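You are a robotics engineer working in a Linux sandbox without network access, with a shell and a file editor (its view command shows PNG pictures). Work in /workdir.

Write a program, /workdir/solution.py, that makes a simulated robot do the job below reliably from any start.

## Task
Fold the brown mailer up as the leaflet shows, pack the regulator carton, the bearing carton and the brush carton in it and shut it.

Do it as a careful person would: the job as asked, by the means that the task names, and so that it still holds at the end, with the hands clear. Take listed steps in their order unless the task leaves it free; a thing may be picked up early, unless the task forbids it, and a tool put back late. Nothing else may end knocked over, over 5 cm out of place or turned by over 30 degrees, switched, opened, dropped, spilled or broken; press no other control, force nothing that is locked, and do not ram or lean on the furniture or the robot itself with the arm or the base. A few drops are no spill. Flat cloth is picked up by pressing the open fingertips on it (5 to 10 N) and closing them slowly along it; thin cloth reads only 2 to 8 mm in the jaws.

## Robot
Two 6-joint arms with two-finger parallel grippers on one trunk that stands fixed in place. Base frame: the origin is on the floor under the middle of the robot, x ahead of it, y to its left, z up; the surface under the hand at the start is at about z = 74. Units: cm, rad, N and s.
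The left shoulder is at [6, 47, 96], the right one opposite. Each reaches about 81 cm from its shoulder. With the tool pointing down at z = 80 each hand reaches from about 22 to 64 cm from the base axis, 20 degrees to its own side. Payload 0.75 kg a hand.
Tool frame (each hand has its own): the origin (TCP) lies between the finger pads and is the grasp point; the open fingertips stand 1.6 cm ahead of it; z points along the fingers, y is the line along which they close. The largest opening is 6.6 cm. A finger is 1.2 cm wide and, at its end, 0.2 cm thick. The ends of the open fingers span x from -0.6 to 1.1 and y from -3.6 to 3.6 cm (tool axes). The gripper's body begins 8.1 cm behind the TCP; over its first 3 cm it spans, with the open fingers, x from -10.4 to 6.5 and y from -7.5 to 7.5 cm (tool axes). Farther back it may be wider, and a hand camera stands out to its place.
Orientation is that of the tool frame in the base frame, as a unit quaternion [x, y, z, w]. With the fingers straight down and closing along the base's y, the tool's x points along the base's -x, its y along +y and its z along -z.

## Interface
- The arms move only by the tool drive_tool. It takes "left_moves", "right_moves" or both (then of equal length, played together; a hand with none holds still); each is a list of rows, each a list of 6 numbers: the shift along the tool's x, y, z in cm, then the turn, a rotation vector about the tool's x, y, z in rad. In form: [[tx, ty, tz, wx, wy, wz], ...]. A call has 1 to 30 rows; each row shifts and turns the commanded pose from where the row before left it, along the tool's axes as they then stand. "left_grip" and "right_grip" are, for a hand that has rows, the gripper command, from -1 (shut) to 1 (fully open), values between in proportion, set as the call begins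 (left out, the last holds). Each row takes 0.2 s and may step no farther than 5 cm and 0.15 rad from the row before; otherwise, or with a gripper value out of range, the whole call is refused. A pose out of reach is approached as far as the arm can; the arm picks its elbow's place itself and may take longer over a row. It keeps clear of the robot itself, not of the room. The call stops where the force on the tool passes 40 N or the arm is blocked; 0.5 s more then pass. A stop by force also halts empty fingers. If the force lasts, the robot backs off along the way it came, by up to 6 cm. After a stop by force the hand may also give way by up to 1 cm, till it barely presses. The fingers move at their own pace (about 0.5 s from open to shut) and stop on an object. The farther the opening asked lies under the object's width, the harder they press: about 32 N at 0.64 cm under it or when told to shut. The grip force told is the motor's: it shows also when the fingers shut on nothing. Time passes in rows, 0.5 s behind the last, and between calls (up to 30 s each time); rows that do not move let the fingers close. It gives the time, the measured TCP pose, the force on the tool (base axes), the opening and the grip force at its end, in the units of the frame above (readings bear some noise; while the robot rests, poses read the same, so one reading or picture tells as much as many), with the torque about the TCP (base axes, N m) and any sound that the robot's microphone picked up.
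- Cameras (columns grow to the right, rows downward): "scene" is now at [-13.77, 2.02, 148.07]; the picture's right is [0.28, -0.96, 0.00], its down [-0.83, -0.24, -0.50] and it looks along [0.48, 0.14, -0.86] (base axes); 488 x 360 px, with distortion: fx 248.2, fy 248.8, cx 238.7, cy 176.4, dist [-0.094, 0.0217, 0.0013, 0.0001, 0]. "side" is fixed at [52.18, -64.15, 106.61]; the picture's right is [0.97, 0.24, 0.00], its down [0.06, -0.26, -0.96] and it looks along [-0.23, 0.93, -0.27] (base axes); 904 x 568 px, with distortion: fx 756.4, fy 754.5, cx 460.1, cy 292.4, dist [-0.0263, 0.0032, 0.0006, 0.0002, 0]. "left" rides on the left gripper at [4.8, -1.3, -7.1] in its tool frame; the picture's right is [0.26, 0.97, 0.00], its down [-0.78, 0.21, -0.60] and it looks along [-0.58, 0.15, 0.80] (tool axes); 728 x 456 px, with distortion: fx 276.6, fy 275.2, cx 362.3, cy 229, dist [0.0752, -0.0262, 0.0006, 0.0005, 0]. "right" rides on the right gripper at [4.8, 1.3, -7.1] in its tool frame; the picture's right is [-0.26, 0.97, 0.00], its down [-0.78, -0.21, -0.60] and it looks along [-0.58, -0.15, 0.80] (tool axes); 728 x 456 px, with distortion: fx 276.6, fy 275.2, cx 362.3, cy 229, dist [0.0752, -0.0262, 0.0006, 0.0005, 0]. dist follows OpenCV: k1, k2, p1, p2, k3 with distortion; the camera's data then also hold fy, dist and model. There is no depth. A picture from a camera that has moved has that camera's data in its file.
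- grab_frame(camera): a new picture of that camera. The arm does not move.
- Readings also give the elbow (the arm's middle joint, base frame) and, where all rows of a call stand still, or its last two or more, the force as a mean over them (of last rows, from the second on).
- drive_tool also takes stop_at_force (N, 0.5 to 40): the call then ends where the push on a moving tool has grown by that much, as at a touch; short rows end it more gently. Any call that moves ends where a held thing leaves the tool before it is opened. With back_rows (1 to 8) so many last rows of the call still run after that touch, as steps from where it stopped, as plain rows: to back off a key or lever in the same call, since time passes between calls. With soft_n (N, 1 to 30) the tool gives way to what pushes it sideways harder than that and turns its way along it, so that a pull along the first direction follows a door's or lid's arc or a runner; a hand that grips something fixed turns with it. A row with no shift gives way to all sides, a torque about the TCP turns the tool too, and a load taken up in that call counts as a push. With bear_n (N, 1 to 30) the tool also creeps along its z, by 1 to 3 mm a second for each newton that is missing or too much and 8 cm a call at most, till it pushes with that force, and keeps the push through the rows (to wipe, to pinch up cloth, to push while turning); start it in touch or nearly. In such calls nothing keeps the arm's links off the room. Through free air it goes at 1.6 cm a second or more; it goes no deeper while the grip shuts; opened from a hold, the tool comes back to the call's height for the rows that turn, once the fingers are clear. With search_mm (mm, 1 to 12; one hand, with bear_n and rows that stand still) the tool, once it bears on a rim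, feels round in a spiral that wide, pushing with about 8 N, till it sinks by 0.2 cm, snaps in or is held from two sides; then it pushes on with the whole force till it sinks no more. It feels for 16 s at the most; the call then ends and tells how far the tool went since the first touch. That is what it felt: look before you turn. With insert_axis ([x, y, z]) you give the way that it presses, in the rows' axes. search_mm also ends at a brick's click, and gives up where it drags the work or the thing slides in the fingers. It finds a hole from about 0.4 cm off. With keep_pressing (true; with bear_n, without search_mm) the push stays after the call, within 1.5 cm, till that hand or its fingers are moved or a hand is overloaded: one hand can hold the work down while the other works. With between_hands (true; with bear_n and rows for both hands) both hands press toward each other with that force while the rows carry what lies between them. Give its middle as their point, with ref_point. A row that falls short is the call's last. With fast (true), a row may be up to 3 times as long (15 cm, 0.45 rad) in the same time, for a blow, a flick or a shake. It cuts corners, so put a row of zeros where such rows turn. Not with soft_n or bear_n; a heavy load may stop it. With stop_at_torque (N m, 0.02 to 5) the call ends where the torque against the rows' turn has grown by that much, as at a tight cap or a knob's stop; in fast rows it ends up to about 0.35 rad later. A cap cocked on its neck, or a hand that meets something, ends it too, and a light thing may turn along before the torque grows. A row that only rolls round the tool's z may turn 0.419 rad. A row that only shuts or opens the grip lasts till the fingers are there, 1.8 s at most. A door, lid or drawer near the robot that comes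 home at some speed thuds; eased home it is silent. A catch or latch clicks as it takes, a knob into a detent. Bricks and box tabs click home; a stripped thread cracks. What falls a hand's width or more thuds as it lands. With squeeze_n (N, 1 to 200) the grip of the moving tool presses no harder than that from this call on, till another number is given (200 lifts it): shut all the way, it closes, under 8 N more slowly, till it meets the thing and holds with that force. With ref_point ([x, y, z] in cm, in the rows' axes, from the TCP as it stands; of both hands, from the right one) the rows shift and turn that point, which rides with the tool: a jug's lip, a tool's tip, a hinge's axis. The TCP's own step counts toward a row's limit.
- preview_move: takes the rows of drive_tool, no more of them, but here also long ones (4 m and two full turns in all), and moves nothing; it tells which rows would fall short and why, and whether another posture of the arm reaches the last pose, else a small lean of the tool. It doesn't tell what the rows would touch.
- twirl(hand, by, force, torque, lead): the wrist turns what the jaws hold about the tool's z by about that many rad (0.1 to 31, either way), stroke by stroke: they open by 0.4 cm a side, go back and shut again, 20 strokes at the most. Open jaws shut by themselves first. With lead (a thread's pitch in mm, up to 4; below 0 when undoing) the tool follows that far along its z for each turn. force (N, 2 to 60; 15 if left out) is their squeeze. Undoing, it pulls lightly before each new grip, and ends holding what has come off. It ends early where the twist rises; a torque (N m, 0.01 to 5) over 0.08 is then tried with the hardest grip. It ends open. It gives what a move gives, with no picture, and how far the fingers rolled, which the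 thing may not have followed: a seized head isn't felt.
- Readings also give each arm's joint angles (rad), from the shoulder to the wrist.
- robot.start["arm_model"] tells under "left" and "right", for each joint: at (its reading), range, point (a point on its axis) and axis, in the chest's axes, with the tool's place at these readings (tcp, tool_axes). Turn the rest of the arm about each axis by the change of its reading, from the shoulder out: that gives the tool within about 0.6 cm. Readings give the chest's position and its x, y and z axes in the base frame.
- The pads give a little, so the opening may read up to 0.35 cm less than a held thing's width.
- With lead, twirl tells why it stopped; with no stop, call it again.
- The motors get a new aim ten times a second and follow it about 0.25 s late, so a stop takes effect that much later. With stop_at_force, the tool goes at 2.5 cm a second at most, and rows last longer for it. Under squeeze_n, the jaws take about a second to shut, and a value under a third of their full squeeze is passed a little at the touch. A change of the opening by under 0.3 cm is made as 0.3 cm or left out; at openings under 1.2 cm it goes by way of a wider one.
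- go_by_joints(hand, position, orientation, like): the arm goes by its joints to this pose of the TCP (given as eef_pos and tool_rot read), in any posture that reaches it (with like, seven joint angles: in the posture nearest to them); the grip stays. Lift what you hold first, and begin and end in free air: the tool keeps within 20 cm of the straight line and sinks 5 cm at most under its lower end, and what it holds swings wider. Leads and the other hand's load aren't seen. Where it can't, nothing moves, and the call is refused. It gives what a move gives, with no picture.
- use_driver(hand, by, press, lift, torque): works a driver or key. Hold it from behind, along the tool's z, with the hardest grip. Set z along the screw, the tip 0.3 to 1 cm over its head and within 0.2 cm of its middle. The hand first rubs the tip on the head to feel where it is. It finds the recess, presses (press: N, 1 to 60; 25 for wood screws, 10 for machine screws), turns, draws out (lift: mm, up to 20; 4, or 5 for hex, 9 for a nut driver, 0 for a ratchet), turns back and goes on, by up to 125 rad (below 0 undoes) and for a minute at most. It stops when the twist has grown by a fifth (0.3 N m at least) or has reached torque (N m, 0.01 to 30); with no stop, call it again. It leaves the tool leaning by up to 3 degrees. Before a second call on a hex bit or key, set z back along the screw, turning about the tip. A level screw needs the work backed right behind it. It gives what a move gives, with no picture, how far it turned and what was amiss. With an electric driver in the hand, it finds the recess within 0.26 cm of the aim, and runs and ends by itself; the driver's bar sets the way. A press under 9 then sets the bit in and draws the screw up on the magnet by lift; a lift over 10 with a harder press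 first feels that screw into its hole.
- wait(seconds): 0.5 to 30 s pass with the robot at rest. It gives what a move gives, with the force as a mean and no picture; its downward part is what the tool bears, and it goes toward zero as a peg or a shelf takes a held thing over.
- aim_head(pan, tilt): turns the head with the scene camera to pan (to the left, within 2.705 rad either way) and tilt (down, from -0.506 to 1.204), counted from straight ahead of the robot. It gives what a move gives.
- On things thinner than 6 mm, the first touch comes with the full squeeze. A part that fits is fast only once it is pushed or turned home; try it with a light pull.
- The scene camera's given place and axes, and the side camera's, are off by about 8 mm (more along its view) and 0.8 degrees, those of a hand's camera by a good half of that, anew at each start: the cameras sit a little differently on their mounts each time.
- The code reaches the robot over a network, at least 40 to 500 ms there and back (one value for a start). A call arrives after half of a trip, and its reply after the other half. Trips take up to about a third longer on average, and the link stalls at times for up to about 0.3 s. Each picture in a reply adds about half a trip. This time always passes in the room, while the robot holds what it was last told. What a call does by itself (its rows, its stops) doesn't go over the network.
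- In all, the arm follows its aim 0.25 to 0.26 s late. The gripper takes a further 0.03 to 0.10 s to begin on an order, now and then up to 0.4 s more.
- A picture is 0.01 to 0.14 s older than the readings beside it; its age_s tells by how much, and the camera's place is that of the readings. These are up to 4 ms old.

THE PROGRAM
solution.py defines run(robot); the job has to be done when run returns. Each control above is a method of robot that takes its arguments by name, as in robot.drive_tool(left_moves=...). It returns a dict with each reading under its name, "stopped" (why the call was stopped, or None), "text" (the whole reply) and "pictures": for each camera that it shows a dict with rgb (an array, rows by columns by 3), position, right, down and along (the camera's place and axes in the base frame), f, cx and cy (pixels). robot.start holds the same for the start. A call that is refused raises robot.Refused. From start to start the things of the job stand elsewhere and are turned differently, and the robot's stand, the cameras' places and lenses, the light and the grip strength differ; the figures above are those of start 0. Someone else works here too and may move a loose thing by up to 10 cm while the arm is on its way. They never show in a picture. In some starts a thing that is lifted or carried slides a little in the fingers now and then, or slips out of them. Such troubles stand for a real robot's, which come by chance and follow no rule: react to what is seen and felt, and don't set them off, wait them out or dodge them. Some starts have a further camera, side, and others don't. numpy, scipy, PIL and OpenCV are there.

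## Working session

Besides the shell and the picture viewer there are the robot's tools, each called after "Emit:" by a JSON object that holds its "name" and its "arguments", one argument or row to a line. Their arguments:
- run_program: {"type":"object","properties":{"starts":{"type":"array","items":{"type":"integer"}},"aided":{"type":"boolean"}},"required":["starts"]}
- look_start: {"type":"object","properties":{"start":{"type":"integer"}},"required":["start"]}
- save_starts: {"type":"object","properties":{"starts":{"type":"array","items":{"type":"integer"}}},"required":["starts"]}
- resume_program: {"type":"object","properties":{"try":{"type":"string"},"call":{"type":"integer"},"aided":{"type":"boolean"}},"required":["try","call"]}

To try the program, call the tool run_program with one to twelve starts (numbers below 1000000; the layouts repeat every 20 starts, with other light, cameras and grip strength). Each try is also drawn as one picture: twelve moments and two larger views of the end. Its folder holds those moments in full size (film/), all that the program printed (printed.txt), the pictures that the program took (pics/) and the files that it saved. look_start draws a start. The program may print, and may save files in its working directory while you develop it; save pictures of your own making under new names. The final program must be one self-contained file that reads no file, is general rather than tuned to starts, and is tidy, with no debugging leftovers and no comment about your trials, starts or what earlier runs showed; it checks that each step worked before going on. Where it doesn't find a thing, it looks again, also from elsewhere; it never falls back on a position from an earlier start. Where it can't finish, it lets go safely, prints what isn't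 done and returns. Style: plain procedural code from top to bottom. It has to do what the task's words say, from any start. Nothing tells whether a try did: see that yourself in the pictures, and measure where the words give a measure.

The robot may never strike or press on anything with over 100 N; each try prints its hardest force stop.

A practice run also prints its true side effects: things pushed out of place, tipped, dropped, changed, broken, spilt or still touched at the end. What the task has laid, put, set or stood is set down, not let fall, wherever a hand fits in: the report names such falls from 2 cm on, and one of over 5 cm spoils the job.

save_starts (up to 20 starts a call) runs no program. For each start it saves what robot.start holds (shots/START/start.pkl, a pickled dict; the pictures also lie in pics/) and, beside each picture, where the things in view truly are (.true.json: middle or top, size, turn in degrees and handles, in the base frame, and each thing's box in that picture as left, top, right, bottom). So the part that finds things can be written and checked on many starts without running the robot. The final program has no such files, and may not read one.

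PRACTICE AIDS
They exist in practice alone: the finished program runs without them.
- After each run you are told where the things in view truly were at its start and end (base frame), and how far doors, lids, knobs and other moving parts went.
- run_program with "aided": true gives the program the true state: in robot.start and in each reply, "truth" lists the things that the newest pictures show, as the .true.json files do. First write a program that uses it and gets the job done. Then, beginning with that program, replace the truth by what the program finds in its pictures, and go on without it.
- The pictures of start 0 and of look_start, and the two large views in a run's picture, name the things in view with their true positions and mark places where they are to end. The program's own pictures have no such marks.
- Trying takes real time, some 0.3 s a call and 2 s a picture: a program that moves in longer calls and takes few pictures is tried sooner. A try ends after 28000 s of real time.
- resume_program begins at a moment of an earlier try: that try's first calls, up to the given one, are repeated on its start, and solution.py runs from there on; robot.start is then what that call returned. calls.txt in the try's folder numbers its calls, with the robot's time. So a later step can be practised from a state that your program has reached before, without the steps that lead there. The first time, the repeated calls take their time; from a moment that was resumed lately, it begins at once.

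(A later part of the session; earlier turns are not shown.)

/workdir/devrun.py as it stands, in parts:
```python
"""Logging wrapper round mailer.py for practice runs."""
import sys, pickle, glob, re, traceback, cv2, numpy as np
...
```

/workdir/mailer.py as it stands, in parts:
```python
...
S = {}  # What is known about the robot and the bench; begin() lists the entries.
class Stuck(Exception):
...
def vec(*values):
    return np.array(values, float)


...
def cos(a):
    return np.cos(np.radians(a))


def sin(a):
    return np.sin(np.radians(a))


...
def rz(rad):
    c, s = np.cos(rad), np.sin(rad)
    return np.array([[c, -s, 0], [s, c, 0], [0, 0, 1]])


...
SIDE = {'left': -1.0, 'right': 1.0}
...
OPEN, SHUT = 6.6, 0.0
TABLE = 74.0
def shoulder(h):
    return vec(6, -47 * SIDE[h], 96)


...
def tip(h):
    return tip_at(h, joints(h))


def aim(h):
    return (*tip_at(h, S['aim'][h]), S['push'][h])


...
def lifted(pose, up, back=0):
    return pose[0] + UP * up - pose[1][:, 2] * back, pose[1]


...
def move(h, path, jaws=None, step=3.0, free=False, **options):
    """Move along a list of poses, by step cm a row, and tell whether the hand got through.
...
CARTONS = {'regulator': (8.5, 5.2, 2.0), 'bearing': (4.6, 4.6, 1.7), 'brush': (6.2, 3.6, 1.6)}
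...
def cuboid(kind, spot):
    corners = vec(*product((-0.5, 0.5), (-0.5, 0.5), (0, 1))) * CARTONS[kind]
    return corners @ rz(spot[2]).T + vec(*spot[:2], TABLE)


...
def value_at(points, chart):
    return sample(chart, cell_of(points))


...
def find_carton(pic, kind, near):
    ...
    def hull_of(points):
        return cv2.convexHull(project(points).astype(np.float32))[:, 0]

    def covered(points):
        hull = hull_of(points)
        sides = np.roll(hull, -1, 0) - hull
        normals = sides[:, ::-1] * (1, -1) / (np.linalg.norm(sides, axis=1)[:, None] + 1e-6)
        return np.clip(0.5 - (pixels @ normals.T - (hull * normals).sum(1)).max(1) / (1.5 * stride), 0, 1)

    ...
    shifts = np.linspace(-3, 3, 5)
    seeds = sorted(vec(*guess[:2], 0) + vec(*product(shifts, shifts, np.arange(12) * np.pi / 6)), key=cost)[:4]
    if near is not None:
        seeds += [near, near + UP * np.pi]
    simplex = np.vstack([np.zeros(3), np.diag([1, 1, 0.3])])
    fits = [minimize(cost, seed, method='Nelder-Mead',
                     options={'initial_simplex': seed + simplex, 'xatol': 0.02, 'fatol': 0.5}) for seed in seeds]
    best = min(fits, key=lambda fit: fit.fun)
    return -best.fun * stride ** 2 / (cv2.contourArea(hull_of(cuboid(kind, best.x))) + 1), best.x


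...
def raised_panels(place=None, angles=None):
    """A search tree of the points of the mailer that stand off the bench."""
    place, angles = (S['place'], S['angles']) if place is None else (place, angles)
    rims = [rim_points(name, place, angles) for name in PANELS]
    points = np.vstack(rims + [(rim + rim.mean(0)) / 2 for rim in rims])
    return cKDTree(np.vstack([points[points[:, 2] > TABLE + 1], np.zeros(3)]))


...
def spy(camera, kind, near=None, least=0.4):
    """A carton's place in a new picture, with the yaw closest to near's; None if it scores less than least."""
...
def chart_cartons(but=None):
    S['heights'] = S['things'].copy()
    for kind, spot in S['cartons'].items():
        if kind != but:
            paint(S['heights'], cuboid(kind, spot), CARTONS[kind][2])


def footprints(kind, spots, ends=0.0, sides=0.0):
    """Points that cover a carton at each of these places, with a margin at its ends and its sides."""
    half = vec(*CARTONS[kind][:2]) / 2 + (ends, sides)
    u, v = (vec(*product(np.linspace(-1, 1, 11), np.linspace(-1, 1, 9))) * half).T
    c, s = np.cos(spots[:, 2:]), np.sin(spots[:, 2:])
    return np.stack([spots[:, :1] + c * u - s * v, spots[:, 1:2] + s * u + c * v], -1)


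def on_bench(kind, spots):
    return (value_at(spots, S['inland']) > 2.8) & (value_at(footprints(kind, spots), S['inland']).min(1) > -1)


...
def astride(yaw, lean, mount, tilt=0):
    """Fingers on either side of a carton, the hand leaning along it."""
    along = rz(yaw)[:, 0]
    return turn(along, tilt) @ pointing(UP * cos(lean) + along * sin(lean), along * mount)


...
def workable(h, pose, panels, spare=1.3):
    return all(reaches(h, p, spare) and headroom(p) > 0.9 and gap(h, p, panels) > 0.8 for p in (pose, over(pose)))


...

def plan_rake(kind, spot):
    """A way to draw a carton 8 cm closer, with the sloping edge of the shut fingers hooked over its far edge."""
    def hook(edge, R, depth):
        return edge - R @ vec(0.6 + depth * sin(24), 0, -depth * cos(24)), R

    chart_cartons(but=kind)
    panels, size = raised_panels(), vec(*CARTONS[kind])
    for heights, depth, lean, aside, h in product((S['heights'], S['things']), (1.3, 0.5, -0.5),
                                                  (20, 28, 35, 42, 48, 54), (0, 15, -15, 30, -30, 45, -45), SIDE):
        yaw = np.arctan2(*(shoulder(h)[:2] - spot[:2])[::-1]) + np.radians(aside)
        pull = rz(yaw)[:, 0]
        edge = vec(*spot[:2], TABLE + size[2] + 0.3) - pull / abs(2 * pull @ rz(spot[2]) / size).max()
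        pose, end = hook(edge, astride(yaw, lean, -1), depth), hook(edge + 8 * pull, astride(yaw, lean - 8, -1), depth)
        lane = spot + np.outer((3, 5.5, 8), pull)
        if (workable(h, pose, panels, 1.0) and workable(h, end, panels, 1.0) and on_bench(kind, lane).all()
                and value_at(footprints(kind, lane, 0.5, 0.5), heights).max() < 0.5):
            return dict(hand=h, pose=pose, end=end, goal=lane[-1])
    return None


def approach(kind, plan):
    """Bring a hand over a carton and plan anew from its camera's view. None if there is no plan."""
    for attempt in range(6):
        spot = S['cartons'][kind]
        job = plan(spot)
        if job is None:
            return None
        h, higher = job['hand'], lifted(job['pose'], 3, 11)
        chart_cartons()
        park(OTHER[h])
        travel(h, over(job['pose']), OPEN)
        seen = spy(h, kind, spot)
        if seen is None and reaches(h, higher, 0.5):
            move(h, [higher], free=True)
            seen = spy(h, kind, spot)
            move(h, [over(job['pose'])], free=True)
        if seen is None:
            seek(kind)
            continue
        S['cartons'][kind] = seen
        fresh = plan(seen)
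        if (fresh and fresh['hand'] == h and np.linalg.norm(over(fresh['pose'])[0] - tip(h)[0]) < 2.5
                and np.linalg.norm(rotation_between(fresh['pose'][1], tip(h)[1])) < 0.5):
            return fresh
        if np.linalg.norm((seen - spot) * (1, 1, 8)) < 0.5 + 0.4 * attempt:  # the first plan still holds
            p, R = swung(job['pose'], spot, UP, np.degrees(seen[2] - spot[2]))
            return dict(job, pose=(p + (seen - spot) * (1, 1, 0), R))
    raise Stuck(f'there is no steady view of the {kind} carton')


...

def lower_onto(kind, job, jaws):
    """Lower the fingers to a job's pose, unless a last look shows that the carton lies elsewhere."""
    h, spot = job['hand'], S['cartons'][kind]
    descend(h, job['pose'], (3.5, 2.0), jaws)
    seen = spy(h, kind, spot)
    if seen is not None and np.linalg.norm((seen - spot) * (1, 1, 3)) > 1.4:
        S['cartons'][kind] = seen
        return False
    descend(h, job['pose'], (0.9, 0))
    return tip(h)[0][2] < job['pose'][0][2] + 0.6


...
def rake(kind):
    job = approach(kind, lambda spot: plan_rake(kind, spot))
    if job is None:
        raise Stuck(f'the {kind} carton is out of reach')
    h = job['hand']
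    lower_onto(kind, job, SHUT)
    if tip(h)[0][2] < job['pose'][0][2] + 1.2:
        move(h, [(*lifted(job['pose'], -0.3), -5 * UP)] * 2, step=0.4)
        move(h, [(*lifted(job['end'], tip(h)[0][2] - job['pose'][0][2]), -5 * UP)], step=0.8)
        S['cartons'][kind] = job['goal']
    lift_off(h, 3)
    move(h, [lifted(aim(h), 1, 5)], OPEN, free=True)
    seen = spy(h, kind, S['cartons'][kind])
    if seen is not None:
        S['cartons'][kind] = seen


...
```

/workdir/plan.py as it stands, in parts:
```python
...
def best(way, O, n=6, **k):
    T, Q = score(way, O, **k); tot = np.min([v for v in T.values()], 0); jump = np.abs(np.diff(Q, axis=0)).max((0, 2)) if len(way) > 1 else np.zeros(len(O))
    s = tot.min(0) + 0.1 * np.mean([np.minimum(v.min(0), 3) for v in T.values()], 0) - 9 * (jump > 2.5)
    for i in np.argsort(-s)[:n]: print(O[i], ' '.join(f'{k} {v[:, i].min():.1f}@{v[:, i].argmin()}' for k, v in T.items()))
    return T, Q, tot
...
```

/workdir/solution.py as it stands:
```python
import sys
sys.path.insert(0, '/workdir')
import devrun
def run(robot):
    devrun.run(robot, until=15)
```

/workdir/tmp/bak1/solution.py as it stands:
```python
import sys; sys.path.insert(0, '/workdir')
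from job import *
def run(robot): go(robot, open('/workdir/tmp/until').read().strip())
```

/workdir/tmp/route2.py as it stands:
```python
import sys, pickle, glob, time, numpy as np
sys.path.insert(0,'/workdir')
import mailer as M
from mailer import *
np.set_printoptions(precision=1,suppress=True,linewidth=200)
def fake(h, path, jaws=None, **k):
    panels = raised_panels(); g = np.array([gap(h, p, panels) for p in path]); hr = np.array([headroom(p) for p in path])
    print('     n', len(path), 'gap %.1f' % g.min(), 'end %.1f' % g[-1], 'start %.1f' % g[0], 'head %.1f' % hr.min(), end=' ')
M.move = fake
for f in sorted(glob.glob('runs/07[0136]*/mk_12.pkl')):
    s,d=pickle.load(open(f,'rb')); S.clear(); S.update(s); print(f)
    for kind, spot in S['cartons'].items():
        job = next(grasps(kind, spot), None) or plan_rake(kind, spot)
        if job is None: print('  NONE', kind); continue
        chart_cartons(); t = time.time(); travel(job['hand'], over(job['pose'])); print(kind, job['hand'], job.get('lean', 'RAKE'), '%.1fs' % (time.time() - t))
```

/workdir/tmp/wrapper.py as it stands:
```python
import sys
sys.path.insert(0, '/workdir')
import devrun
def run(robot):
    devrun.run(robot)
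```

View /workdir/tmp/a.png

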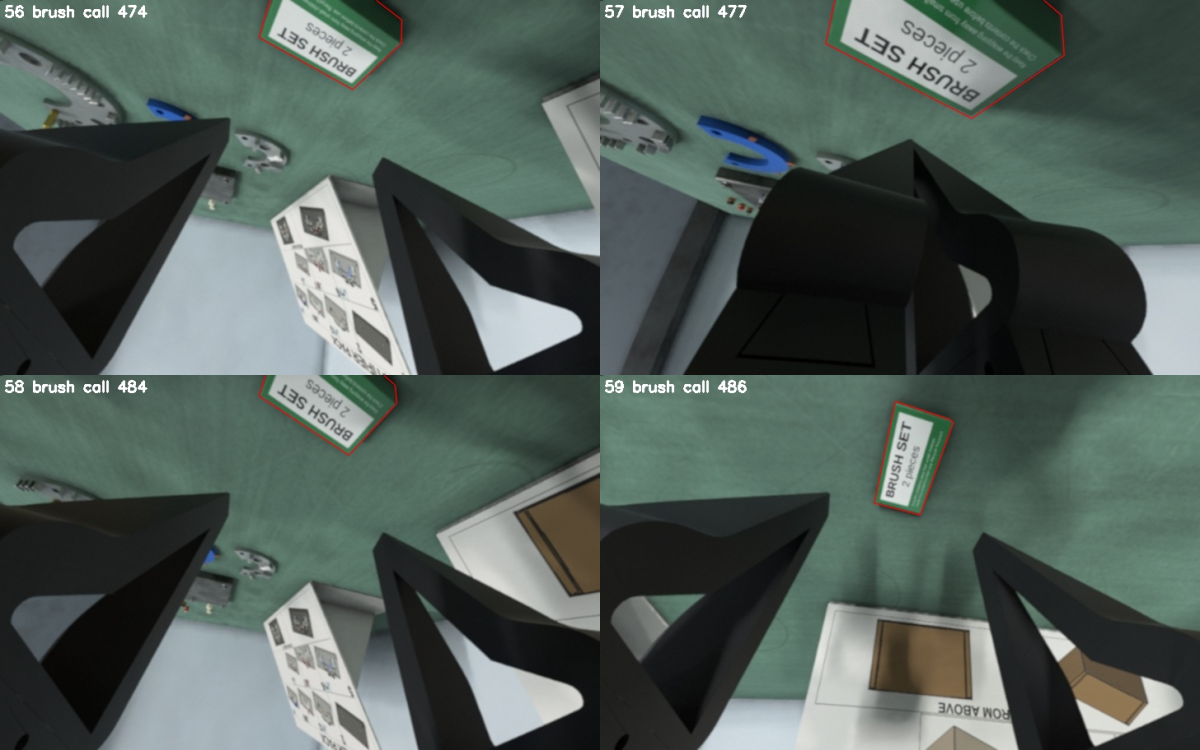

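```bash
cd /workdir && python - <<'EOF'
s = open('mailer.py').read()
def rep(a, b):
    global s
    assert s.count(a) == 1, (s.count(a), a)
    s = s.replace(a, b)
i, j = s.index('def plan_rake(kind, spot):'), s.index('def approach(kind, plan):')
s = s[:i] + '''def hook(kind, spot, yaw, lean, depth):
    """The shut fingers' sloping side, just over the edge of a carton that is to be drawn away from it along yaw."""
    R, size = astride(yaw, lean, -1), vec(*CARTONS[kind])
    edge = vec(*spot[:2], TABLE + size[2] + 0.3) - rz(yaw)[:, 0] / abs(2 * rz(yaw - spot[2])[:, 0] / size).max()
    return edge - R @ vec(0.6 + depth * sin(24), 0, -depth * cos(24)), R


def plan_rake(kind, spot):
    """A way to draw a carton 8 cm closer by its far edge. The job's pose is the one to look from."""
    chart_cartons(but=kind)
    panels = raised_panels()
    for heights, depth, lean, aside, h in product((S['heights'], S['things']), (1.3, 0.5, -0.5),
                                                  (20, 28, 35, 42, 48, 54), (0, 15, -15, 30, -30, 45, -45), SIDE):
        yaw = np.arctan2(*(shoulder(h)[:2] - spot[:2])[::-1]) + np.radians(aside)
        lane = spot + np.outer((3, 5.5, 8), rz(yaw)[:, 0])
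        poses = [(vec(*spot[:2], TABLE + 1.5), astride(yaw, lean, -1)),
                 hook(kind, spot, yaw, lean, depth), hook(kind, lane[-1], yaw, lean - 8, depth)]
        if (all(workable(h, pose, panels, 1.0) for pose in poses) and on_bench(kind, lane).all()
                and value_at(footprints(kind, lane, 0.5, 0.5), heights).max() < 0.5):
            return dict(hand=h, pose=poses[0], way=(yaw, lean, depth), end=poses[2], goal=lane[-1])
    return None


''' + s[j:]
rep('''    h = job['hand']
    lower_onto(kind, job, SHUT)
    if tip(h)[0][2] < job['pose'][0][2] + 1.2:
''', '''    h, spot = job['hand'], S['cartons'][kind]
    job['pose'] = hook(kind, spot, *job['way'])
    lower_onto(kind, job, SHUT)
    if S['cartons'][kind] is spot and tip(h)[0][2] < job['pose'][0][2] + 1.5:
''')
rep('''    move(h, [lifted(aim(h), 1, 5)], OPEN, free=True)
    seen = spy(h, kind, S['cartons'][kind])
    if seen is not None:
        S['cartons'][kind] = seen
''', '''    move(h, [lifted(aim(h), 1, 5)], OPEN, free=True)
    seen = spy(h, kind, S['cartons'][kind])
    if seen is not None:
        S['cartons'][kind] = seen
''')
rep('''    return -best.fun * stride ** 2 / (cv2.contourArea(hull_of(cuboid(kind, best.x))) + 1), best.x
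''', '''    corners = cuboid(kind, best.x)
    in_view = max(covered(corners).sum(), 0.6 * cv2.contourArea(hull_of(corners)) / stride ** 2)
    return -best.fun / (in_view + 1), best.x
''')
open('mailer.py', 'w').write(s)
EOF
awk 'length>120' mailer.py; python tmp/route2.py 2>&1 | grep -E "RAKE|NONE"; cat tmp/reg_carton.py | head -30; (time python tmp/reg_carton.py mailer | tail -15) 2>&1 | cut -c1-200
```

```text
     n 23 gap 3.7 end 5.0 start 7.8 head 11.2 brush left RAKE 0.0s
     n 36 gap 3.1 end 3.1 start 7.7 head 9.2 brush left RAKE 0.0s
     n 15 gap 1.8 end 8.0 start 7.3 head 8.5 brush right RAKE 0.0s
     n 23 gap 3.3 end 4.5 start 7.8 head 11.2 brush left RAKE 0.0s
     n 11 gap 2.8 end 13.6 start 6.4 head 10.1 regulator right RAKE 0.0s
     n 23 gap 3.4 end 4.6 start 7.7 head 11.2 brush left RAKE 0.0s
import sys, glob, pickle, cv2, numpy as np, importlib
sys.path.insert(0, '/workdir'); sys.path.insert(0, '/workdir/old')
from multiprocessing import Pool
M = importlib.import_module(sys.argv[1]); S, vec = M.S, M.vec
def one(fn):
    d = pickle.load(open(fn, 'rb'))
    if len(d) != 5 or not isinstance(d[3], str): return []
    pic, st, T, kind, near = d; S.update(st); pic = {**pic, **M.colours(pic['rgb'])}; out = []
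    for k in [kind] + ([c for c in M.CARTONS if c != kind] if near is not None and len(sys.argv) > 2 else []):
        t = T.get(k + ' carton'); score, spot = M.find_carton(pic, k, near); err = yaw = np.nan
        if t and spot is not None:
            err = np.linalg.norm(spot[:2] - t['centre'][:2]); per = 90 if k == 'bearing' else 180; yaw = abs((np.degrees(spot[2]) - t['yaw'] + per / 2) % per - per / 2)
        out.append((fn[5:-4].replace('/view_', ':'), pic['camera'], k, k == kind, round(float(score), 2), round(float(err), 1), round(float(yaw))if yaw == yaw else -1))
    return out
if __name__ == '__main__':
    cv2.setNumThreads(1)
    with Pool(2) as p: rows = sum(p.map(one, sorted(glob.glob('runs/07*/view_*.pkl') + glob.glob('runs/069*/view_*.pkl')), 8), [])
    pickle.dump(rows, open(f'tmp/reg_{sys.argv[1]}.pkl', 'wb'))
    for scene in (True, False):
        for kind in M.CARTONS:
            A = np.array([r[4:] for r in rows if r[2] == kind and r[3] and (r[1] == 'scene') == scene]); G = A[A[:, 1] < 1.5]
            print('scene' if scene else 'hand', kind, len(A), len(G), 'score', np.percentile(G[:, 0], (0, 5, 25, 50, 100)).round(2), 'err', np.percentile(G[:, 1], (50, 95, 100)).round(1), 'yaw', np.percentile(G[:, 2], (50, 95, 100)).round(1))
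    print('doubtful:', [r for r in rows if r[3] and (not r[5] < 1.5 or r[6] > 8 or r[4] < (0.03 if r[1] == 'scene' else 0.33)) and not ('073_start25' in r[0] and r[0][-3:] > '017')])
    print('false:', sorted([r for r in rows if not r[3] and r[5] > 2 and r[4] > 0.12], key=lambda r: -r[4])[:12])
scene regulator 34 34 score [0.74 0.75 0.76 0.78 0.84] err [0.2 0.8 0.9] yaw [1. 2. 3.]
scene bearing 27 25 score [0.13 0.21 0.29 0.42 0.64] err [0.4 0.9 1.1] yaw [ 2.  11.4 14. ]
scene brush 32 27 score [0.05 0.12 0.24 0.33 0.49] err [0.5 0.9 1.4] yaw [1.  2.7 4. ]
hand regulator 110 108 score [0.12 0.73 0.81 0.84 0.9 ] err [0.2 0.9 1. ] yaw [0. 1. 2.]
hand bearing 82 82 score [0.6  0.71 0.77 0.8  0.87] err [0.4 0.9 1. ] yaw [0. 1. 3.]
hand brush 89 85 score [0.03 0.4  0.7  0.74 0.81] err [0.3 1.  1.3] yaw [0. 1. 3.]
doubtful: [('069_start8:054', 'left', 'brush', True, 0.16, 0.5, 0), ('069_start8:055', 'left', 'brush', True, 0.03, 0.3, 3), ('069_start8:056', 'scene', 'brush', True, 0.09, 5.9, 70), ('070_start21:01
false: []

real	2m37.899s
user	5m8.259s
sys	0m1.859s
```

```bash
cd /workdir && python - <<'EOF'
s = open('mailer.py').read()
def rep(a, b):
    global s
    assert s.count(a) == 1, (s.count(a), a)
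    s = s.replace(a, b)
rep('''    h, spot = job['hand'], S['cartons'][kind]
    job['pose'] = hook(kind, spot, *job['way'])
    lower_onto(kind, job, SHUT)
    if S['cartons'][kind] is spot and tip(h)[0][2] < job['pose'][0][2] + 1.5:
''', '''    h, job['pose'] = job['hand'], hook(kind, S['cartons'][kind], *job['way'])
    if lower_onto(kind, job, SHUT, 1.5):
''')
rep('''def lower_onto(kind, job, jaws):
    """Lower the fingers to a job's pose, unless a last look shows that the carton lies elsewhere."""
''', '''def lower_onto(kind, job, jaws, leeway=0.6):
    """Lower the fingers to a job's pose, unless a last look shows that the carton lies elsewhere."""
''')
rep("return tip(h)[0][2] < job['pose'][0][2] + 0.6", "return tip(h)[0][2] < job['pose'][0][2] + leeway")
open('mailer.py', 'w').write(s)
EOF
cp mailer.py old/mailer_084.py; cp tmp/wrapper.py solution.py
(python dry2.py 19 runs/073_start39/mk_12.pkl 15 & python dry2.py 8 runs/070_start8/mk_12.pkl 15; wait)
```

```text
   12 put<pack rb:lid=0.7 rb:tuck=-0.0
   12 pack<<lambda> rb:lid=0.7 rb:tuck=-0.0
   13 travel<put l:reach=1.1
   13 put<pack lb:lid=0.7 lb:tuck=-0.0
   13 pack<<lambda> lb:lid=0.7 lb:tuck=-0.0
   14 put<pack lb:lid=0.7 lb:tuck=-0.1
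   14 pack<<lambda> lb:lid=0.7 lb:tuck=-0.1
time 163 calls 68 pics 12
   12 put<pack rb:lid=0.7 rb:tuck=-0.1
   12 pack<<lambda> rb:lid=1.2 rb:tuck=-0.1
   13 put<pack rb:lid=0.7 rb:tuck=0.0
   13 pack<<lambda> rb:lid=0.7 rb:tuck=0.0
   14 put<pack rb:tuck=-0.1 rb:lid=0.7
   14 pack<<lambda> rb:tuck=-0.1
time 168 calls 67 pics 12
```

Emit:
{"name": "run_program", "arguments": {
  "starts": [120,125,128,134,139,121,127,130,131,132,133,135],
  "aided": true
}}

```text
start 120: the program ran to its end; ended at 1058 s after 513 calls; force stops 0; side effects: none; picture: runs/084_start120/film.png
truly, at the start (base frame, cm): brown mailer middle [28.9, 13.6, 74.1], turned -48.0 degrees; regulator carton middle [49.3, -6.3, 75.0], turned 87.0 degrees; brown mailer inside top [29.2, 13.8, 74.3], turned -48.0 degrees; bearing carton middle [58.9, 16.7, 74.8], turned 136.0 degrees; brush carton middle [57.7, 5.0, 74.8], turned -144.0 degrees; brown mailer left lid wing middle [35.5, 33.3, 74.1], turned to 0.0 degrees (shut 90.0, open 0.0); brown mailer lid middle [42.4, 25.6, 74.1], turned to -0.0 degrees (shut 90.0, open 0.0); brown mailer tuck flap middle [48.7, 31.4, 74.1], turned to -0.0 degrees (shut 90.0, open 0.0); mailer leaflet middle [61.8, 38.0, 87.3], turned -51.0 degrees; brown mailer left back ear middle [28.2, 27.8, 74.1], turned to 0.0 degrees (shut 90.0, open 0.0); brown mailer back wall middle [35.7, 19.7, 74.1], turned to -0.0 degrees (shut 90.0, open 0.0); brown mailer right lid wing middle [49.2, 18.0, 74.1], turned to 0.0 degrees (shut 90.0, open 0.0); brown mailer right front ear middle [29.6, -0.6, 74.1], turned to -0.0 degrees (shut 90.0, open 0.0); brown mailer right inner wall middle [42.2, -1.2, 74.1], turned to 0.0 degrees (shut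 90.0, open 0.0); brown mailer right wall top middle [39.7, 1.6, 74.1], turned to 0.0 degrees (shut 90.0, open 0.0); brown mailer right outer wall middle [37.2, 4.4, 74.1], turned to -0.0 degrees (shut 90.0, open 0.0)
truly, at the end (base frame, cm): brown mailer middle [33.9, 1.5, 74.1], turned -89.0 degrees; regulator carton middle [34.1, 4.4, 75.3], turned 1.0 degrees; brown mailer inside top [34.3, 1.6, 74.3], turned -89.0 degrees; bearing carton middle [32.4, 5.1, 77.1], turned 180.0 degrees; brush carton middle [33.0, -1.7, 75.1], turned 0.0 degrees; brown mailer left wall top middle [33.7, 10.1, 81.1], turned to 79.7 degrees (shut 90.0, open 0.0); brown mailer right wall top middle [34.0, -7.0, 81.1], turned to 79.3 degrees (shut 90.0, open 0.0); brown mailer left outer wall middle [33.7, 10.4, 77.6], turned to 89.7 degrees (shut 90.0, open 0.0); brown mailer left front ear middle [30.6, 10.0, 77.5], turned to 89.5 degrees (shut 90.0, open 0.0); brown mailer right outer wall middle [34.0, -7.3, 77.6], turned to 89.7 degrees (shut 90.0, open 0.0); brown mailer left lid wing middle [33.9, 9.3, 78.3], turned to 89.2 degrees (shut 90.0, open 0.0); brown mailer left inner wall middle [33.7, 9.7, 77.8], turned to 99.6 degrees (shut 90.0, open 0.0); brown mailer right front ear middle [30.9, -7.0, 77.5], turned to 89.5 degrees (shut 90.0, open 0.0); brown mailer right inner wall middle [34.0, -6.6, 77.8], turned to 100.0 degrees (shut 90.0, open 0.0); brown mailer right lid wing middle [34.2, -6.2, 78.3], turned to 89.9 degrees (shut 90.0, open 0.0); brown mailer left back ear middle [36.8, 10.1, 77.4], turned to 89.5 degrees (shut 90.0, open 0.0)
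truly, parts that move: brown mailer left lid wing turns from 90 (shut) to 0 (open) degrees: 0 at the start, -14.1 to 169.8 on the way, 89.2 at the end; brown mailer lid turns from 90 (shut) to 0 (open) degrees: -0 at the start, -0.8 to 91.5 on the way, 91.5 at the end; brown mailer tuck flap turns from 90 (shut) to 0 (open) degrees: -0 at the start, -14.2 to 118.3 on the way, 88.1 at the end; brown mailer left back ear turns from 90 (shut) to 0 (open) degrees: 0 at the start, -64.5 to 170.3 on the way, 89.5 at the end; brown mailer back wall turns from 90 (shut) to 0 (open) degrees: -0 at the start, -0.1 to 160 on the way, 89.6 at the end; brown mailer right lid wing turns from 90 (shut) to 0 (open) degrees: 0 at the start, 0 to 172 on the way, 89.9 at the end; brown mailer right front ear turns from 90 (shut) to 0 (open) degrees: -0 at the start, -17.8 to 154.3 on the way, 89.5 at the end; brown mailer right inner wall turns from 90 (shut) to 0 (open) degrees: 0 at the start, 0 to 110.9 on the way, 100 at the end

start 125: the program ran to its end; ended at 1100 s after 500 calls; force stops 0; side effects: none; picture: runs/084_start125/film.png
truly, at the start (base frame, cm): brown mailer middle [26.2, 22.2, 74.1], turned -41.0 degrees; regulator carton middle [42.6, -5.6, 75.0], turned 65.0 degrees; brown mailer inside top [26.4, 22.5, 74.3], turned -41.0 degrees; bearing carton middle [51.6, 10.5, 74.8], turned 58.0 degrees; brush carton middle [59.7, 5.3, 74.8], turned 2.0 degrees; brown mailer lid middle [37.9, 35.9, 74.1], turned to -0.0 degrees (shut 90.0, open 0.0); brown mailer back wall middle [32.1, 29.1, 74.1], turned to -0.0 degrees (shut 90.0, open 0.0); brown mailer left lid wing middle [30.1, 42.6, 74.1], turned to 0.0 degrees (shut 90.0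, open 0.0); brown mailer right lid wing middle [45.7, 29.2, 74.1], turned to 0.0 degrees (shut 90.0, open 0.0); brown mailer left back ear middle [23.7, 36.2, 74.1], turned to 0.0 degrees (shut 90.0, open 0.0); brown mailer right back ear middle [40.4, 21.9, 74.1], turned to 0.0 degrees (shut 90.0, open 0.0); brown mailer right front ear middle [28.7, 8.3, 74.1], turned to -0.0 degrees (shut 90.0, open 0.0); brown mailer tuck flap middle [43.5, 42.4, 74.1], turned to -0.0 degrees (shut 90.0, open 0.0); mailer leaflet middle [59.9, 46.4, 87.3], turned -40.0 degrees; brown mailer left outer wall middle [16.8, 30.2, 74.1], turned to -0.0 degrees (shut 90.0, open 0.0); brown mailer right inner wall middle [41.2, 9.3, 74.1], turned to 0.0 degrees (shut 90.0, open 0.0)
truly, at the end (base frame, cm): brown mailer middle [36.4, 1.3, 74.1], turned -86.0 degrees; regulator carton middle [36.5, 4.3, 75.3], turned 5.0 degrees; brown mailer inside top [36.8, 1.3, 74.3], turned -86.0 degrees; bearing carton middle [35.1, 4.9, 77.1], turned 3.0 degrees; brush carton middle [36.1, -1.9, 75.1], turned -176.0 degrees; brown mailer left wall top middle [35.9, 9.8, 81.1], turned to 80.0 degrees (shut 90.0, open 0.0); brown mailer right wall top middle [37.0, -7.2, 81.1], turned to 80.4 degrees (shut 90.0, open 0.0); brown mailer left outer wall middle [35.8, 10.1, 77.6], turned to 89.7 degrees (shut 90.0, open 0.0); brown mailer left front ear middle [32.7, 9.6, 77.5], turned to 89.5 degrees (shut 90.0, open 0.0); brown mailer right outer wall middle [37.0, -7.5, 77.6], turned to 89.7 degrees (shut 90.0, open 0.0); brown mailer right front ear middle [33.8, -7.4, 77.5], turned to 89.5 degrees (shut 90.0, open 0.0); brown mailer left lid wing middle [36.1, 9.0, 78.3], turned to 89.2 degrees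 (shut 90.0, open 0.0); brown mailer left inner wall middle [35.9, 9.4, 77.8], turned to 99.3 degrees (shut 90.0, open 0.0); brown mailer right inner wall middle [37.0, -6.8, 77.8], turned to 98.9 degrees (shut 90.0, open 0.0); brown mailer right lid wing middle [37.1, -6.4, 78.3], turned to 90.2 degrees (shut 90.0, open 0.0); brown mailer left back ear middle [38.9, 10.0, 77.4], turned to 89.5 degrees (shut 90.0, open 0.0)
truly, parts that move: brown mailer lid turns from 90 (shut) to 0 (open) degrees: -0 at the start, -1 to 91.5 on the way, 91.5 at the end; brown mailer back wall turns from 90 (shut) to 0 (open) degrees: -0 at the start, -0.1 to 161.3 on the way, 89.7 at the end; brown mailer left lid wing turns from 90 (shut) to 0 (open) degrees: 0 at the start, -14 to 171.1 on the way, 89.2 at the end; brown mailer right lid wing turns from 90 (shut) to 0 (open) degrees: 0 at the start, 0 to 172 on the way, 90.2 at the end; brown mailer left back ear turns from 90 (shut) to 0 (open) degrees: 0 at the start, -70.3 to 171.1 on the way, 89.5 at the end; brown mailer right back ear turns from 90 (shut) to 0 (open) degrees: 0 at the start, -70.3 to 157.6 on the way, 89.5 at the end; brown mailer right front ear turns from 90 (shut) to 0 (open) degrees: -0 at the start, -18.6 to 160.8 on the way, 89.5 at the end; brown mailer tuck flap turns from 90 (shut) to 0 (open) degrees: -0 at the start, -15.8 to 119 on the way, 88.1 at the end

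start 128: the program ran to its end; ended at 1155 s after 516 calls; force stops 0; side effects: none; picture: runs/084_start128/film.png
truly, at the start (base frame, cm): brown mailer middle [30.1, 12.0, 74.1], turned -27.0 degrees; regulator carton middle [43.0, -17.7, 75.0], turned 162.0 degrees; brown mailer inside top [30.3, 12.4, 74.3], turned -27.0 degrees; bearing carton middle [53.6, 15.2, 74.8], turned -130.0 degrees; brush carton middle [62.2, 5.5, 74.8], turned -119.0 degrees; brown mailer back wall middle [34.2, 20.2, 74.1], turned to -0.0 degrees (shut 90.0, open 0.0); brown mailer lid middle [38.3, 28.1, 74.1], turned to -0.0 degrees (shut 90.0, open 0.0); brown mailer right front ear middle [35.8, -1.0, 74.1], turned to -0.0 degrees (shut 90.0, open 0.0); brown mailer front wall middle [26.0, 4.0, 74.1], turned to 0.0 degrees (shut 90.0, open 0.0); brown mailer left lid wing middle [29.1, 32.7, 74.1], turned to 0.0 degrees (shut 90.0, open 0.0); brown mailer left back ear middle [24.3, 25.0, 74.1], turned to 0.0 degrees (shut 90.0, open 0.0); brown mailer right lid wing middle [47.4, 23.4, 74.1], turned to 0.0 degrees (shut 90.0, open 0.0); brown mailer right back ear middle [44.0, 15.0, 74.1], turned to 0.0 degrees (shut 90.0, open 0.0); brown mailer tuck flap middle [42.2, 35.7, 74.1], turned to -0.0 degrees (shut 90.0, open 0.0); brown mailer left outer wall middle [19.1, 17.6, 74.1], turned to -0.0 degrees (shut 90.0, open 0.0); brown mailer right outer wall middle [41.0, 6.4, 74.1], turned to -0.0 degrees (shut 90.0, open 0.0)
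truly, at the end (base frame, cm): brown mailer middle [33.7, 1.8, 74.1], turned -90.0 degrees; regulator carton middle [33.8, 4.5, 75.3], turned 2.0 degrees; brown mailer inside top [34.1, 1.8, 74.3], turned -90.0 degrees; bearing carton middle [33.2, 5.4, 77.1], turned 0.0 degrees; brush carton middle [32.7, -1.6, 75.1], turned 180.0 degrees; brown mailer left wall top middle [33.7, 10.3, 81.1], turned to 79.8 degrees (shut 90.0, open 0.0); brown mailer right wall top middle [33.7, -6.7, 81.1], turned to 79.5 degrees (shut 90.0, open 0.0); brown mailer left outer wall middle [33.7, 10.7, 77.6], turned to 89.7 degrees (shut 90.0, open 0.0); brown mailer left front ear middle [30.5, 10.3, 77.5], turned to 89.5 degrees (shut 90.0, open 0.0); brown mailer right outer wall middle [33.7, -7.0, 77.6], turned to 89.7 degrees (shut 90.0, open 0.0); brown mailer left inner wall middle [33.7, 10.0, 77.8], turned to 99.5 degrees (shut 90.0, open 0.0); brown mailer left lid wing middle [33.9, 9.4, 78.3], turned to 91.7 degrees (shut 90.0, open 0.0); brown mailer right front ear middle [30.5, -6.7, 77.5], turned to 89.5 degrees (shut 90.0, open 0.0); brown mailer right inner wall middle [33.7, -6.3, 77.8], turned to 99.8 degrees (shut 90.0, open 0.0); brown mailer right lid wing middle [33.9, -5.8, 78.3], turned to 92.0 degrees (shut 90.0, open 0.0); brown mailer left back ear middle [36.8, 10.3, 77.4], turned to 89.5 degrees (shut 90.0, open 0.0)
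truly, parts that move: brown mailer back wall turns from 90 (shut) to 0 (open) degrees: -0 at the start, -0.1 to 159.1 on the way, 89.9 at the end; brown mailer lid turns from 90 (shut) to 0 (open) degrees: -0 at the start, -1.4 to 91.5 on the way, 91.5 at the end; brown mailer right front ear turns from 90 (shut) to 0 (open) degrees: -0 at the start, -26.1 to 153.3 on the way, 89.5 at the end; brown mailer front wall turns from 90 (shut) to 0 (open) degrees: 0 at the start, 0 to 148.8 on the way, 89.3 at the end; brown mailer left lid wing turns from 90 (shut) to 0 (open) degrees: 0 at the start, -15.5 to 170.5 on the way, 91.7 at the end; brown mailer left back ear turns from 90 (shut) to 0 (open) degrees: 0 at the start, -62.4 to 172 on the way, 89.5 at the end; brown mailer right lid wing turns from 90 (shut) to 0 (open) degrees: 0 at the start, 0 to 172 on the way, 92 at the end; brown mailer right back ear turns from 90 (shut) to 0 (open) degrees: 0 at the start, -62.4 to 158.4 on the way, 89.5 at the end

start 134: the program ran to its end; ended at 1150 s after 520 calls; force stops 0; side effects: none; picture: runs/084_start134/film.png
truly, at the start (base frame, cm): brown mailer middle [29.9, 6.6, 74.1], turned -29.0 degrees; regulator carton middle [43.9, -19.8, 75.0], turned 152.0 degrees; brown mailer inside top [30.1, 7.0, 74.3], turned -29.0 degrees; bearing carton middle [59.4, 9.5, 74.8], turned 98.0 degrees; brush carton middle [61.0, -8.4, 74.8], turned -44.0 degrees; brown mailer back wall middle [34.4, 14.6, 74.1], turned to -0.0 degrees (shut 90.0, open 0.0); brown mailer left back ear middle [24.7, 19.8, 74.1], turned to 0.0 degrees (shut 90.0, open 0.0); brown mailer lid middle [38.8, 22.3, 74.1], turned to -0.0 degrees (shut 90.0,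 open 0.0); brown mailer right back ear middle [43.9, 9.0, 74.1], turned to 0.0 degrees (shut 90.0, open 0.0); brown mailer left outer wall middle [19.2, 12.7, 74.1], turned to -0.0 degrees (shut 90.0, open 0.0); brown mailer left lid wing middle [29.9, 27.4, 74.1], turned to 0.0 degrees (shut 90.0, open 0.0); brown mailer right outer wall middle [40.6, 0.6, 74.1], turned to -0.0 degrees (shut 90.0, open 0.0); brown mailer right lid wing middle [47.7, 17.3, 74.1], turned to 0.0 degrees (shut 90.0, open 0.0); brown mailer left wall top middle [15.9, 14.5, 74.1], turned to 0.0 degrees (shut 90.0, open 0.0); brown mailer front wall middle [25.5, -1.3, 74.1], turned to 0.0 degrees (shut 90.0, open 0.0); brown mailer left front ear middle [15.9, 4.2, 74.1], turned to -0.0 degrees (shut 90.0, open 0.0)
truly, at the end (base frame, cm): brown mailer middle [34.1, 1.4, 74.1], turned -87.0 degrees; regulator carton middle [34.2, 4.2, 75.3], turned 3.0 degrees; brown mailer inside top [34.5, 1.4, 74.3], turned -87.0 degrees; bearing carton middle [33.3, 5.2, 77.1], turned -86.0 degrees; brush carton middle [33.7, -2.3, 75.1], turned -177.0 degrees; brown mailer right wall top middle [34.5, -7.2, 81.1], turned to 81.3 degrees (shut 90.0, open 0.0); brown mailer left wall top middle [33.7, 9.9, 81.1], turned to 81.0 degrees (shut 90.0, open 0.0); brown mailer right front ear middle [31.4, -7.3, 77.5], turned to 89.5 degrees (shut 90.0, open 0.0); brown mailer right outer wall middle [34.6, -7.5, 77.6], turned to 89.7 degrees (shut 90.0, open 0.0); brown mailer left outer wall middle [33.7, 10.2, 77.6], turned to 89.7 degrees (shut 90.0, open 0.0); brown mailer left front ear middle [30.6, 9.7, 77.5], turned to 89.5 degrees (shut 90.0, open 0.0); brown mailer right inner wall middle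 [34.5, -6.8, 77.8], turned to 98.1 degrees (shut 90.0, open 0.0); brown mailer right lid wing middle [34.7, -6.3, 78.3], turned to 90.0 degrees (shut 90.0, open 0.0); brown mailer left inner wall middle [33.7, 9.5, 77.8], turned to 98.3 degrees (shut 90.0, open 0.0); brown mailer left lid wing middle [33.9, 8.9, 78.3], turned to 93.3 degrees (shut 90.0, open 0.0); brown mailer left back ear middle [36.8, 10.0, 77.4], turned to 89.5 degrees (shut 90.0, open 0.0)
truly, parts that move: brown mailer back wall turns from 90 (shut) to 0 (open) degrees: -0 at the start, -0.1 to 159 on the way, 89.5 at the end; brown mailer left back ear turns from 90 (shut) to 0 (open) degrees: 0 at the start, -61.6 to 169.5 on the way, 89.5 at the end; brown mailer lid turns from 90 (shut) to 0 (open) degrees: -0 at the start, -1 to 91.5 on the way, 91.5 at the end; brown mailer right back ear turns from 90 (shut) to 0 (open) degrees: 0 at the start, -61.6 to 162 on the way, 89.5 at the end; brown mailer left outer wall turns from 90 (shut) to 0 (open) degrees: -0 at the start, -0.1 to 90.4 on the way, 89.7 at the end; brown mailer left lid wing turns from 90 (shut) to 0 (open) degrees: 0 at the start, -17.1 to 172 on the way, 93.3 at the end; brown mailer right outer wall turns from 90 (shut) to 0 (open) degrees: -0 at the start, -2.1 to 90.4 on the way, 89.7 at the end; brown mailer right lid wing turns from 90 (shut) to 0 (open) degrees: 0 at the start, 0 to 172 on the way, 90 at the end

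start 139: the program ran to its end; ended at 974 s after 486 calls; force stops 0; side effects: none; picture: runs/084_start139/film.png
truly, at the start (base frame, cm): brown mailer middle [33.3, 5.9, 74.1], turned -35.0 degrees; regulator carton middle [65.9, -15.4, 75.0], turned -49.0 degrees; brown mailer inside top [33.5, 6.2, 74.3], turned -35.0 degrees; bearing carton middle [50.4, -21.6, 74.8], turned 83.0 degrees; brush carton middle [57.6, -10.2, 74.8], turned -60.0 degrees; brown mailer back wall middle [38.5, 13.4, 74.1], turned to -0.0 degrees (shut 90.0, open 0.0); brown mailer left back ear middle [29.4, 19.6, 74.1], turned to 0.0 degrees (shut 90.0, open 0.0); brown mailer right front ear middle [37.1, -7.8, 74.1], turned to -0.0 degrees (shut 90.0, open 0.0); brown mailer left outer wall middle [23.2, 13.0, 74.1], turned to -0.0 degrees (shut 90.0, open 0.0); brown mailer lid middle [43.7, 20.7, 74.1], turned to -0.0 degrees (shut 90.0, open 0.0); brown mailer left wall top middle [20.1, 15.2, 74.1], turned to 0.0 degrees (shut 90.0, open 0.0); brown mailer front wall middle [28.0, -1.5, 74.1], turned to 0.0 degrees (shut 90.0, open 0.0); brown mailer right back ear middle [47.4, 6.9, 74.1], turned to 0.0 degrees (shut 90.0, open 0.0); brown mailer left lid wing middle [35.3, 26.6, 74.1], turned to 0.0 degrees (shut 90.0, open 0.0); brown mailer right outer wall middle [43.3, -1.2, 74.1], turned to -0.0 degrees (shut 90.0, open 0.0); brown mailer left front ear middle [19.1, 4.9, 74.1], turned to -0.0 degrees (shut 90.0, open 0.0)
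truly, at the end (base frame, cm): brown mailer middle [34.0, 1.9, 74.1], turned -90.0 degrees; regulator carton middle [33.9, 4.7, 75.3], turned 1.0 degrees; brown mailer inside top [34.4, 1.9, 74.3], turned -90.0 degrees; bearing carton middle [32.9, 5.4, 77.1], turned 0.0 degrees; brush carton middle [33.3, -1.6, 75.1], turned -179.0 degrees; brown mailer left wall top middle [34.0, 10.5, 81.1], turned to 80.1 degrees (shut 90.0, open 0.0); brown mailer right wall top middle [34.0, -6.6, 81.1], turned to 80.0 degrees (shut 90.0, open 0.0); brown mailer left outer wall middle [34.0, 10.8, 77.6], turned to 89.7 degrees (shut 90.0, open 0.0); brown mailer left front ear middle [30.9, 10.5, 77.5], turned to 89.5 degrees (shut 90.0, open 0.0); brown mailer left inner wall middle [34.0, 10.1, 77.8], turned to 99.3 degrees (shut 90.0, open 0.0); brown mailer right outer wall middle [34.0, -6.9, 77.6], turned to 89.7 degrees (shut 90.0, open 0.0); brown mailer left lid wing middle [34.2, 9.6, 78.3], turned to 91.2 degrees (shut 90.0, open 0.0); brown mailer right front ear middle [30.8, -6.6, 77.5], turned to 89.5 degrees (shut 90.0, open 0.0); brown mailer right inner wall middle [34.0, -6.2, 77.8], turned to 99.4 degrees (shut 90.0, open 0.0); brown mailer right lid wing middle [34.2, -5.8, 78.3], turned to 89.2 degrees (shut 90.0, open 0.0); brown mailer left back ear middle [37.1, 10.4, 77.4], turned to 89.5 degrees (shut 90.0, open 0.0)
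truly, parts that move: brown mailer back wall turns from 90 (shut) to 0 (open) degrees: -0 at the start, -0.1 to 158.3 on the way, 89.8 at the end; brown mailer left back ear turns from 90 (shut) to 0 (open) degrees: 0 at the start, -59.1 to 171.6 on the way, 89.5 at the end; brown mailer right front ear turns from 90 (shut) to 0 (open) degrees: -0 at the start, -23.2 to 155 on the way, 89.5 at the end; brown mailer left outer wall turns from 90 (shut) to 0 (open) degrees: -0 at the start, -0.8 to 90.4 on the way, 89.7 at the end; brown mailer lid turns from 90 (shut) to 0 (open) degrees: -0 at the start, -1.3 to 91.5 on the way, 91.5 at the end; brown mailer left wall top turns from 90 (shut) to 0 (open) degrees: 0 at the start, -2.8 to 96.6 on the way, 80.1 at the end; brown mailer front wall turns from 90 (shut) to 0 (open) degrees: 0 at the start, 0 to 148 on the way, 89.4 at the end; brown mailer right back ear turns from 90 (shut) to 0 (open) degrees: 0 at the start, -59.1 to 156.8 on the way, 89.5 at the end

start 121: the program ran to its end; ended at 1096 s after 536 calls; force stops 0; side effects: none; picture: runs/084_start121/film.png
truly, at the start (base frame, cm): brown mailer middle [26.4, 20.6, 74.1], turned -35.0 degrees; regulator carton middle [51.1, 1.4, 75.0], turned -86.0 degrees; brown mailer inside top [26.6, 21.0, 74.3], turned -35.0 degrees; bearing carton middle [33.4, -9.2, 74.8], turned -171.0 degrees; brush carton middle [57.8, 17.3, 74.8], turned -51.0 degrees; brown mailer right front ear middle [30.3, 7.0, 74.1], turned to -0.0 degrees (shut 90.0, open 0.0); brown mailer right inner wall middle [42.6, 9.3, 74.1], turned to 0.0 degrees (shut 90.0, open 0.0); brown mailer right wall top middle [39.6, 11.4, 74.1], turned to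 0.0 degrees (shut 90.0, open 0.0); brown mailer right outer wall middle [36.5, 13.6, 74.1], turned to -0.0 degrees (shut 90.0, open 0.0); brown mailer front wall middle [21.2, 13.2, 74.1], turned to 0.0 degrees (shut 90.0, open 0.0); brown mailer back wall middle [31.7, 28.1, 74.1], turned to -0.0 degrees (shut 90.0, open 0.0); brown mailer right back ear middle [40.6, 21.6, 74.1], turned to 0.0 degrees (shut 90.0, open 0.0); large heat sink middle [51.3, -17.0, 75.4], turned -39.0 degrees; brown mailer lid middle [36.8, 35.4, 74.1], turned to -0.0 degrees (shut 90.0, open 0.0); brown mailer right lid wing middle [45.2, 29.5, 74.1], turned to 0.0 degrees (shut 90.0, open 0.0); brown mailer left back ear middle [22.6, 34.3, 74.1], turned to 0.0 degrees (shut 90.0, open 0.0)
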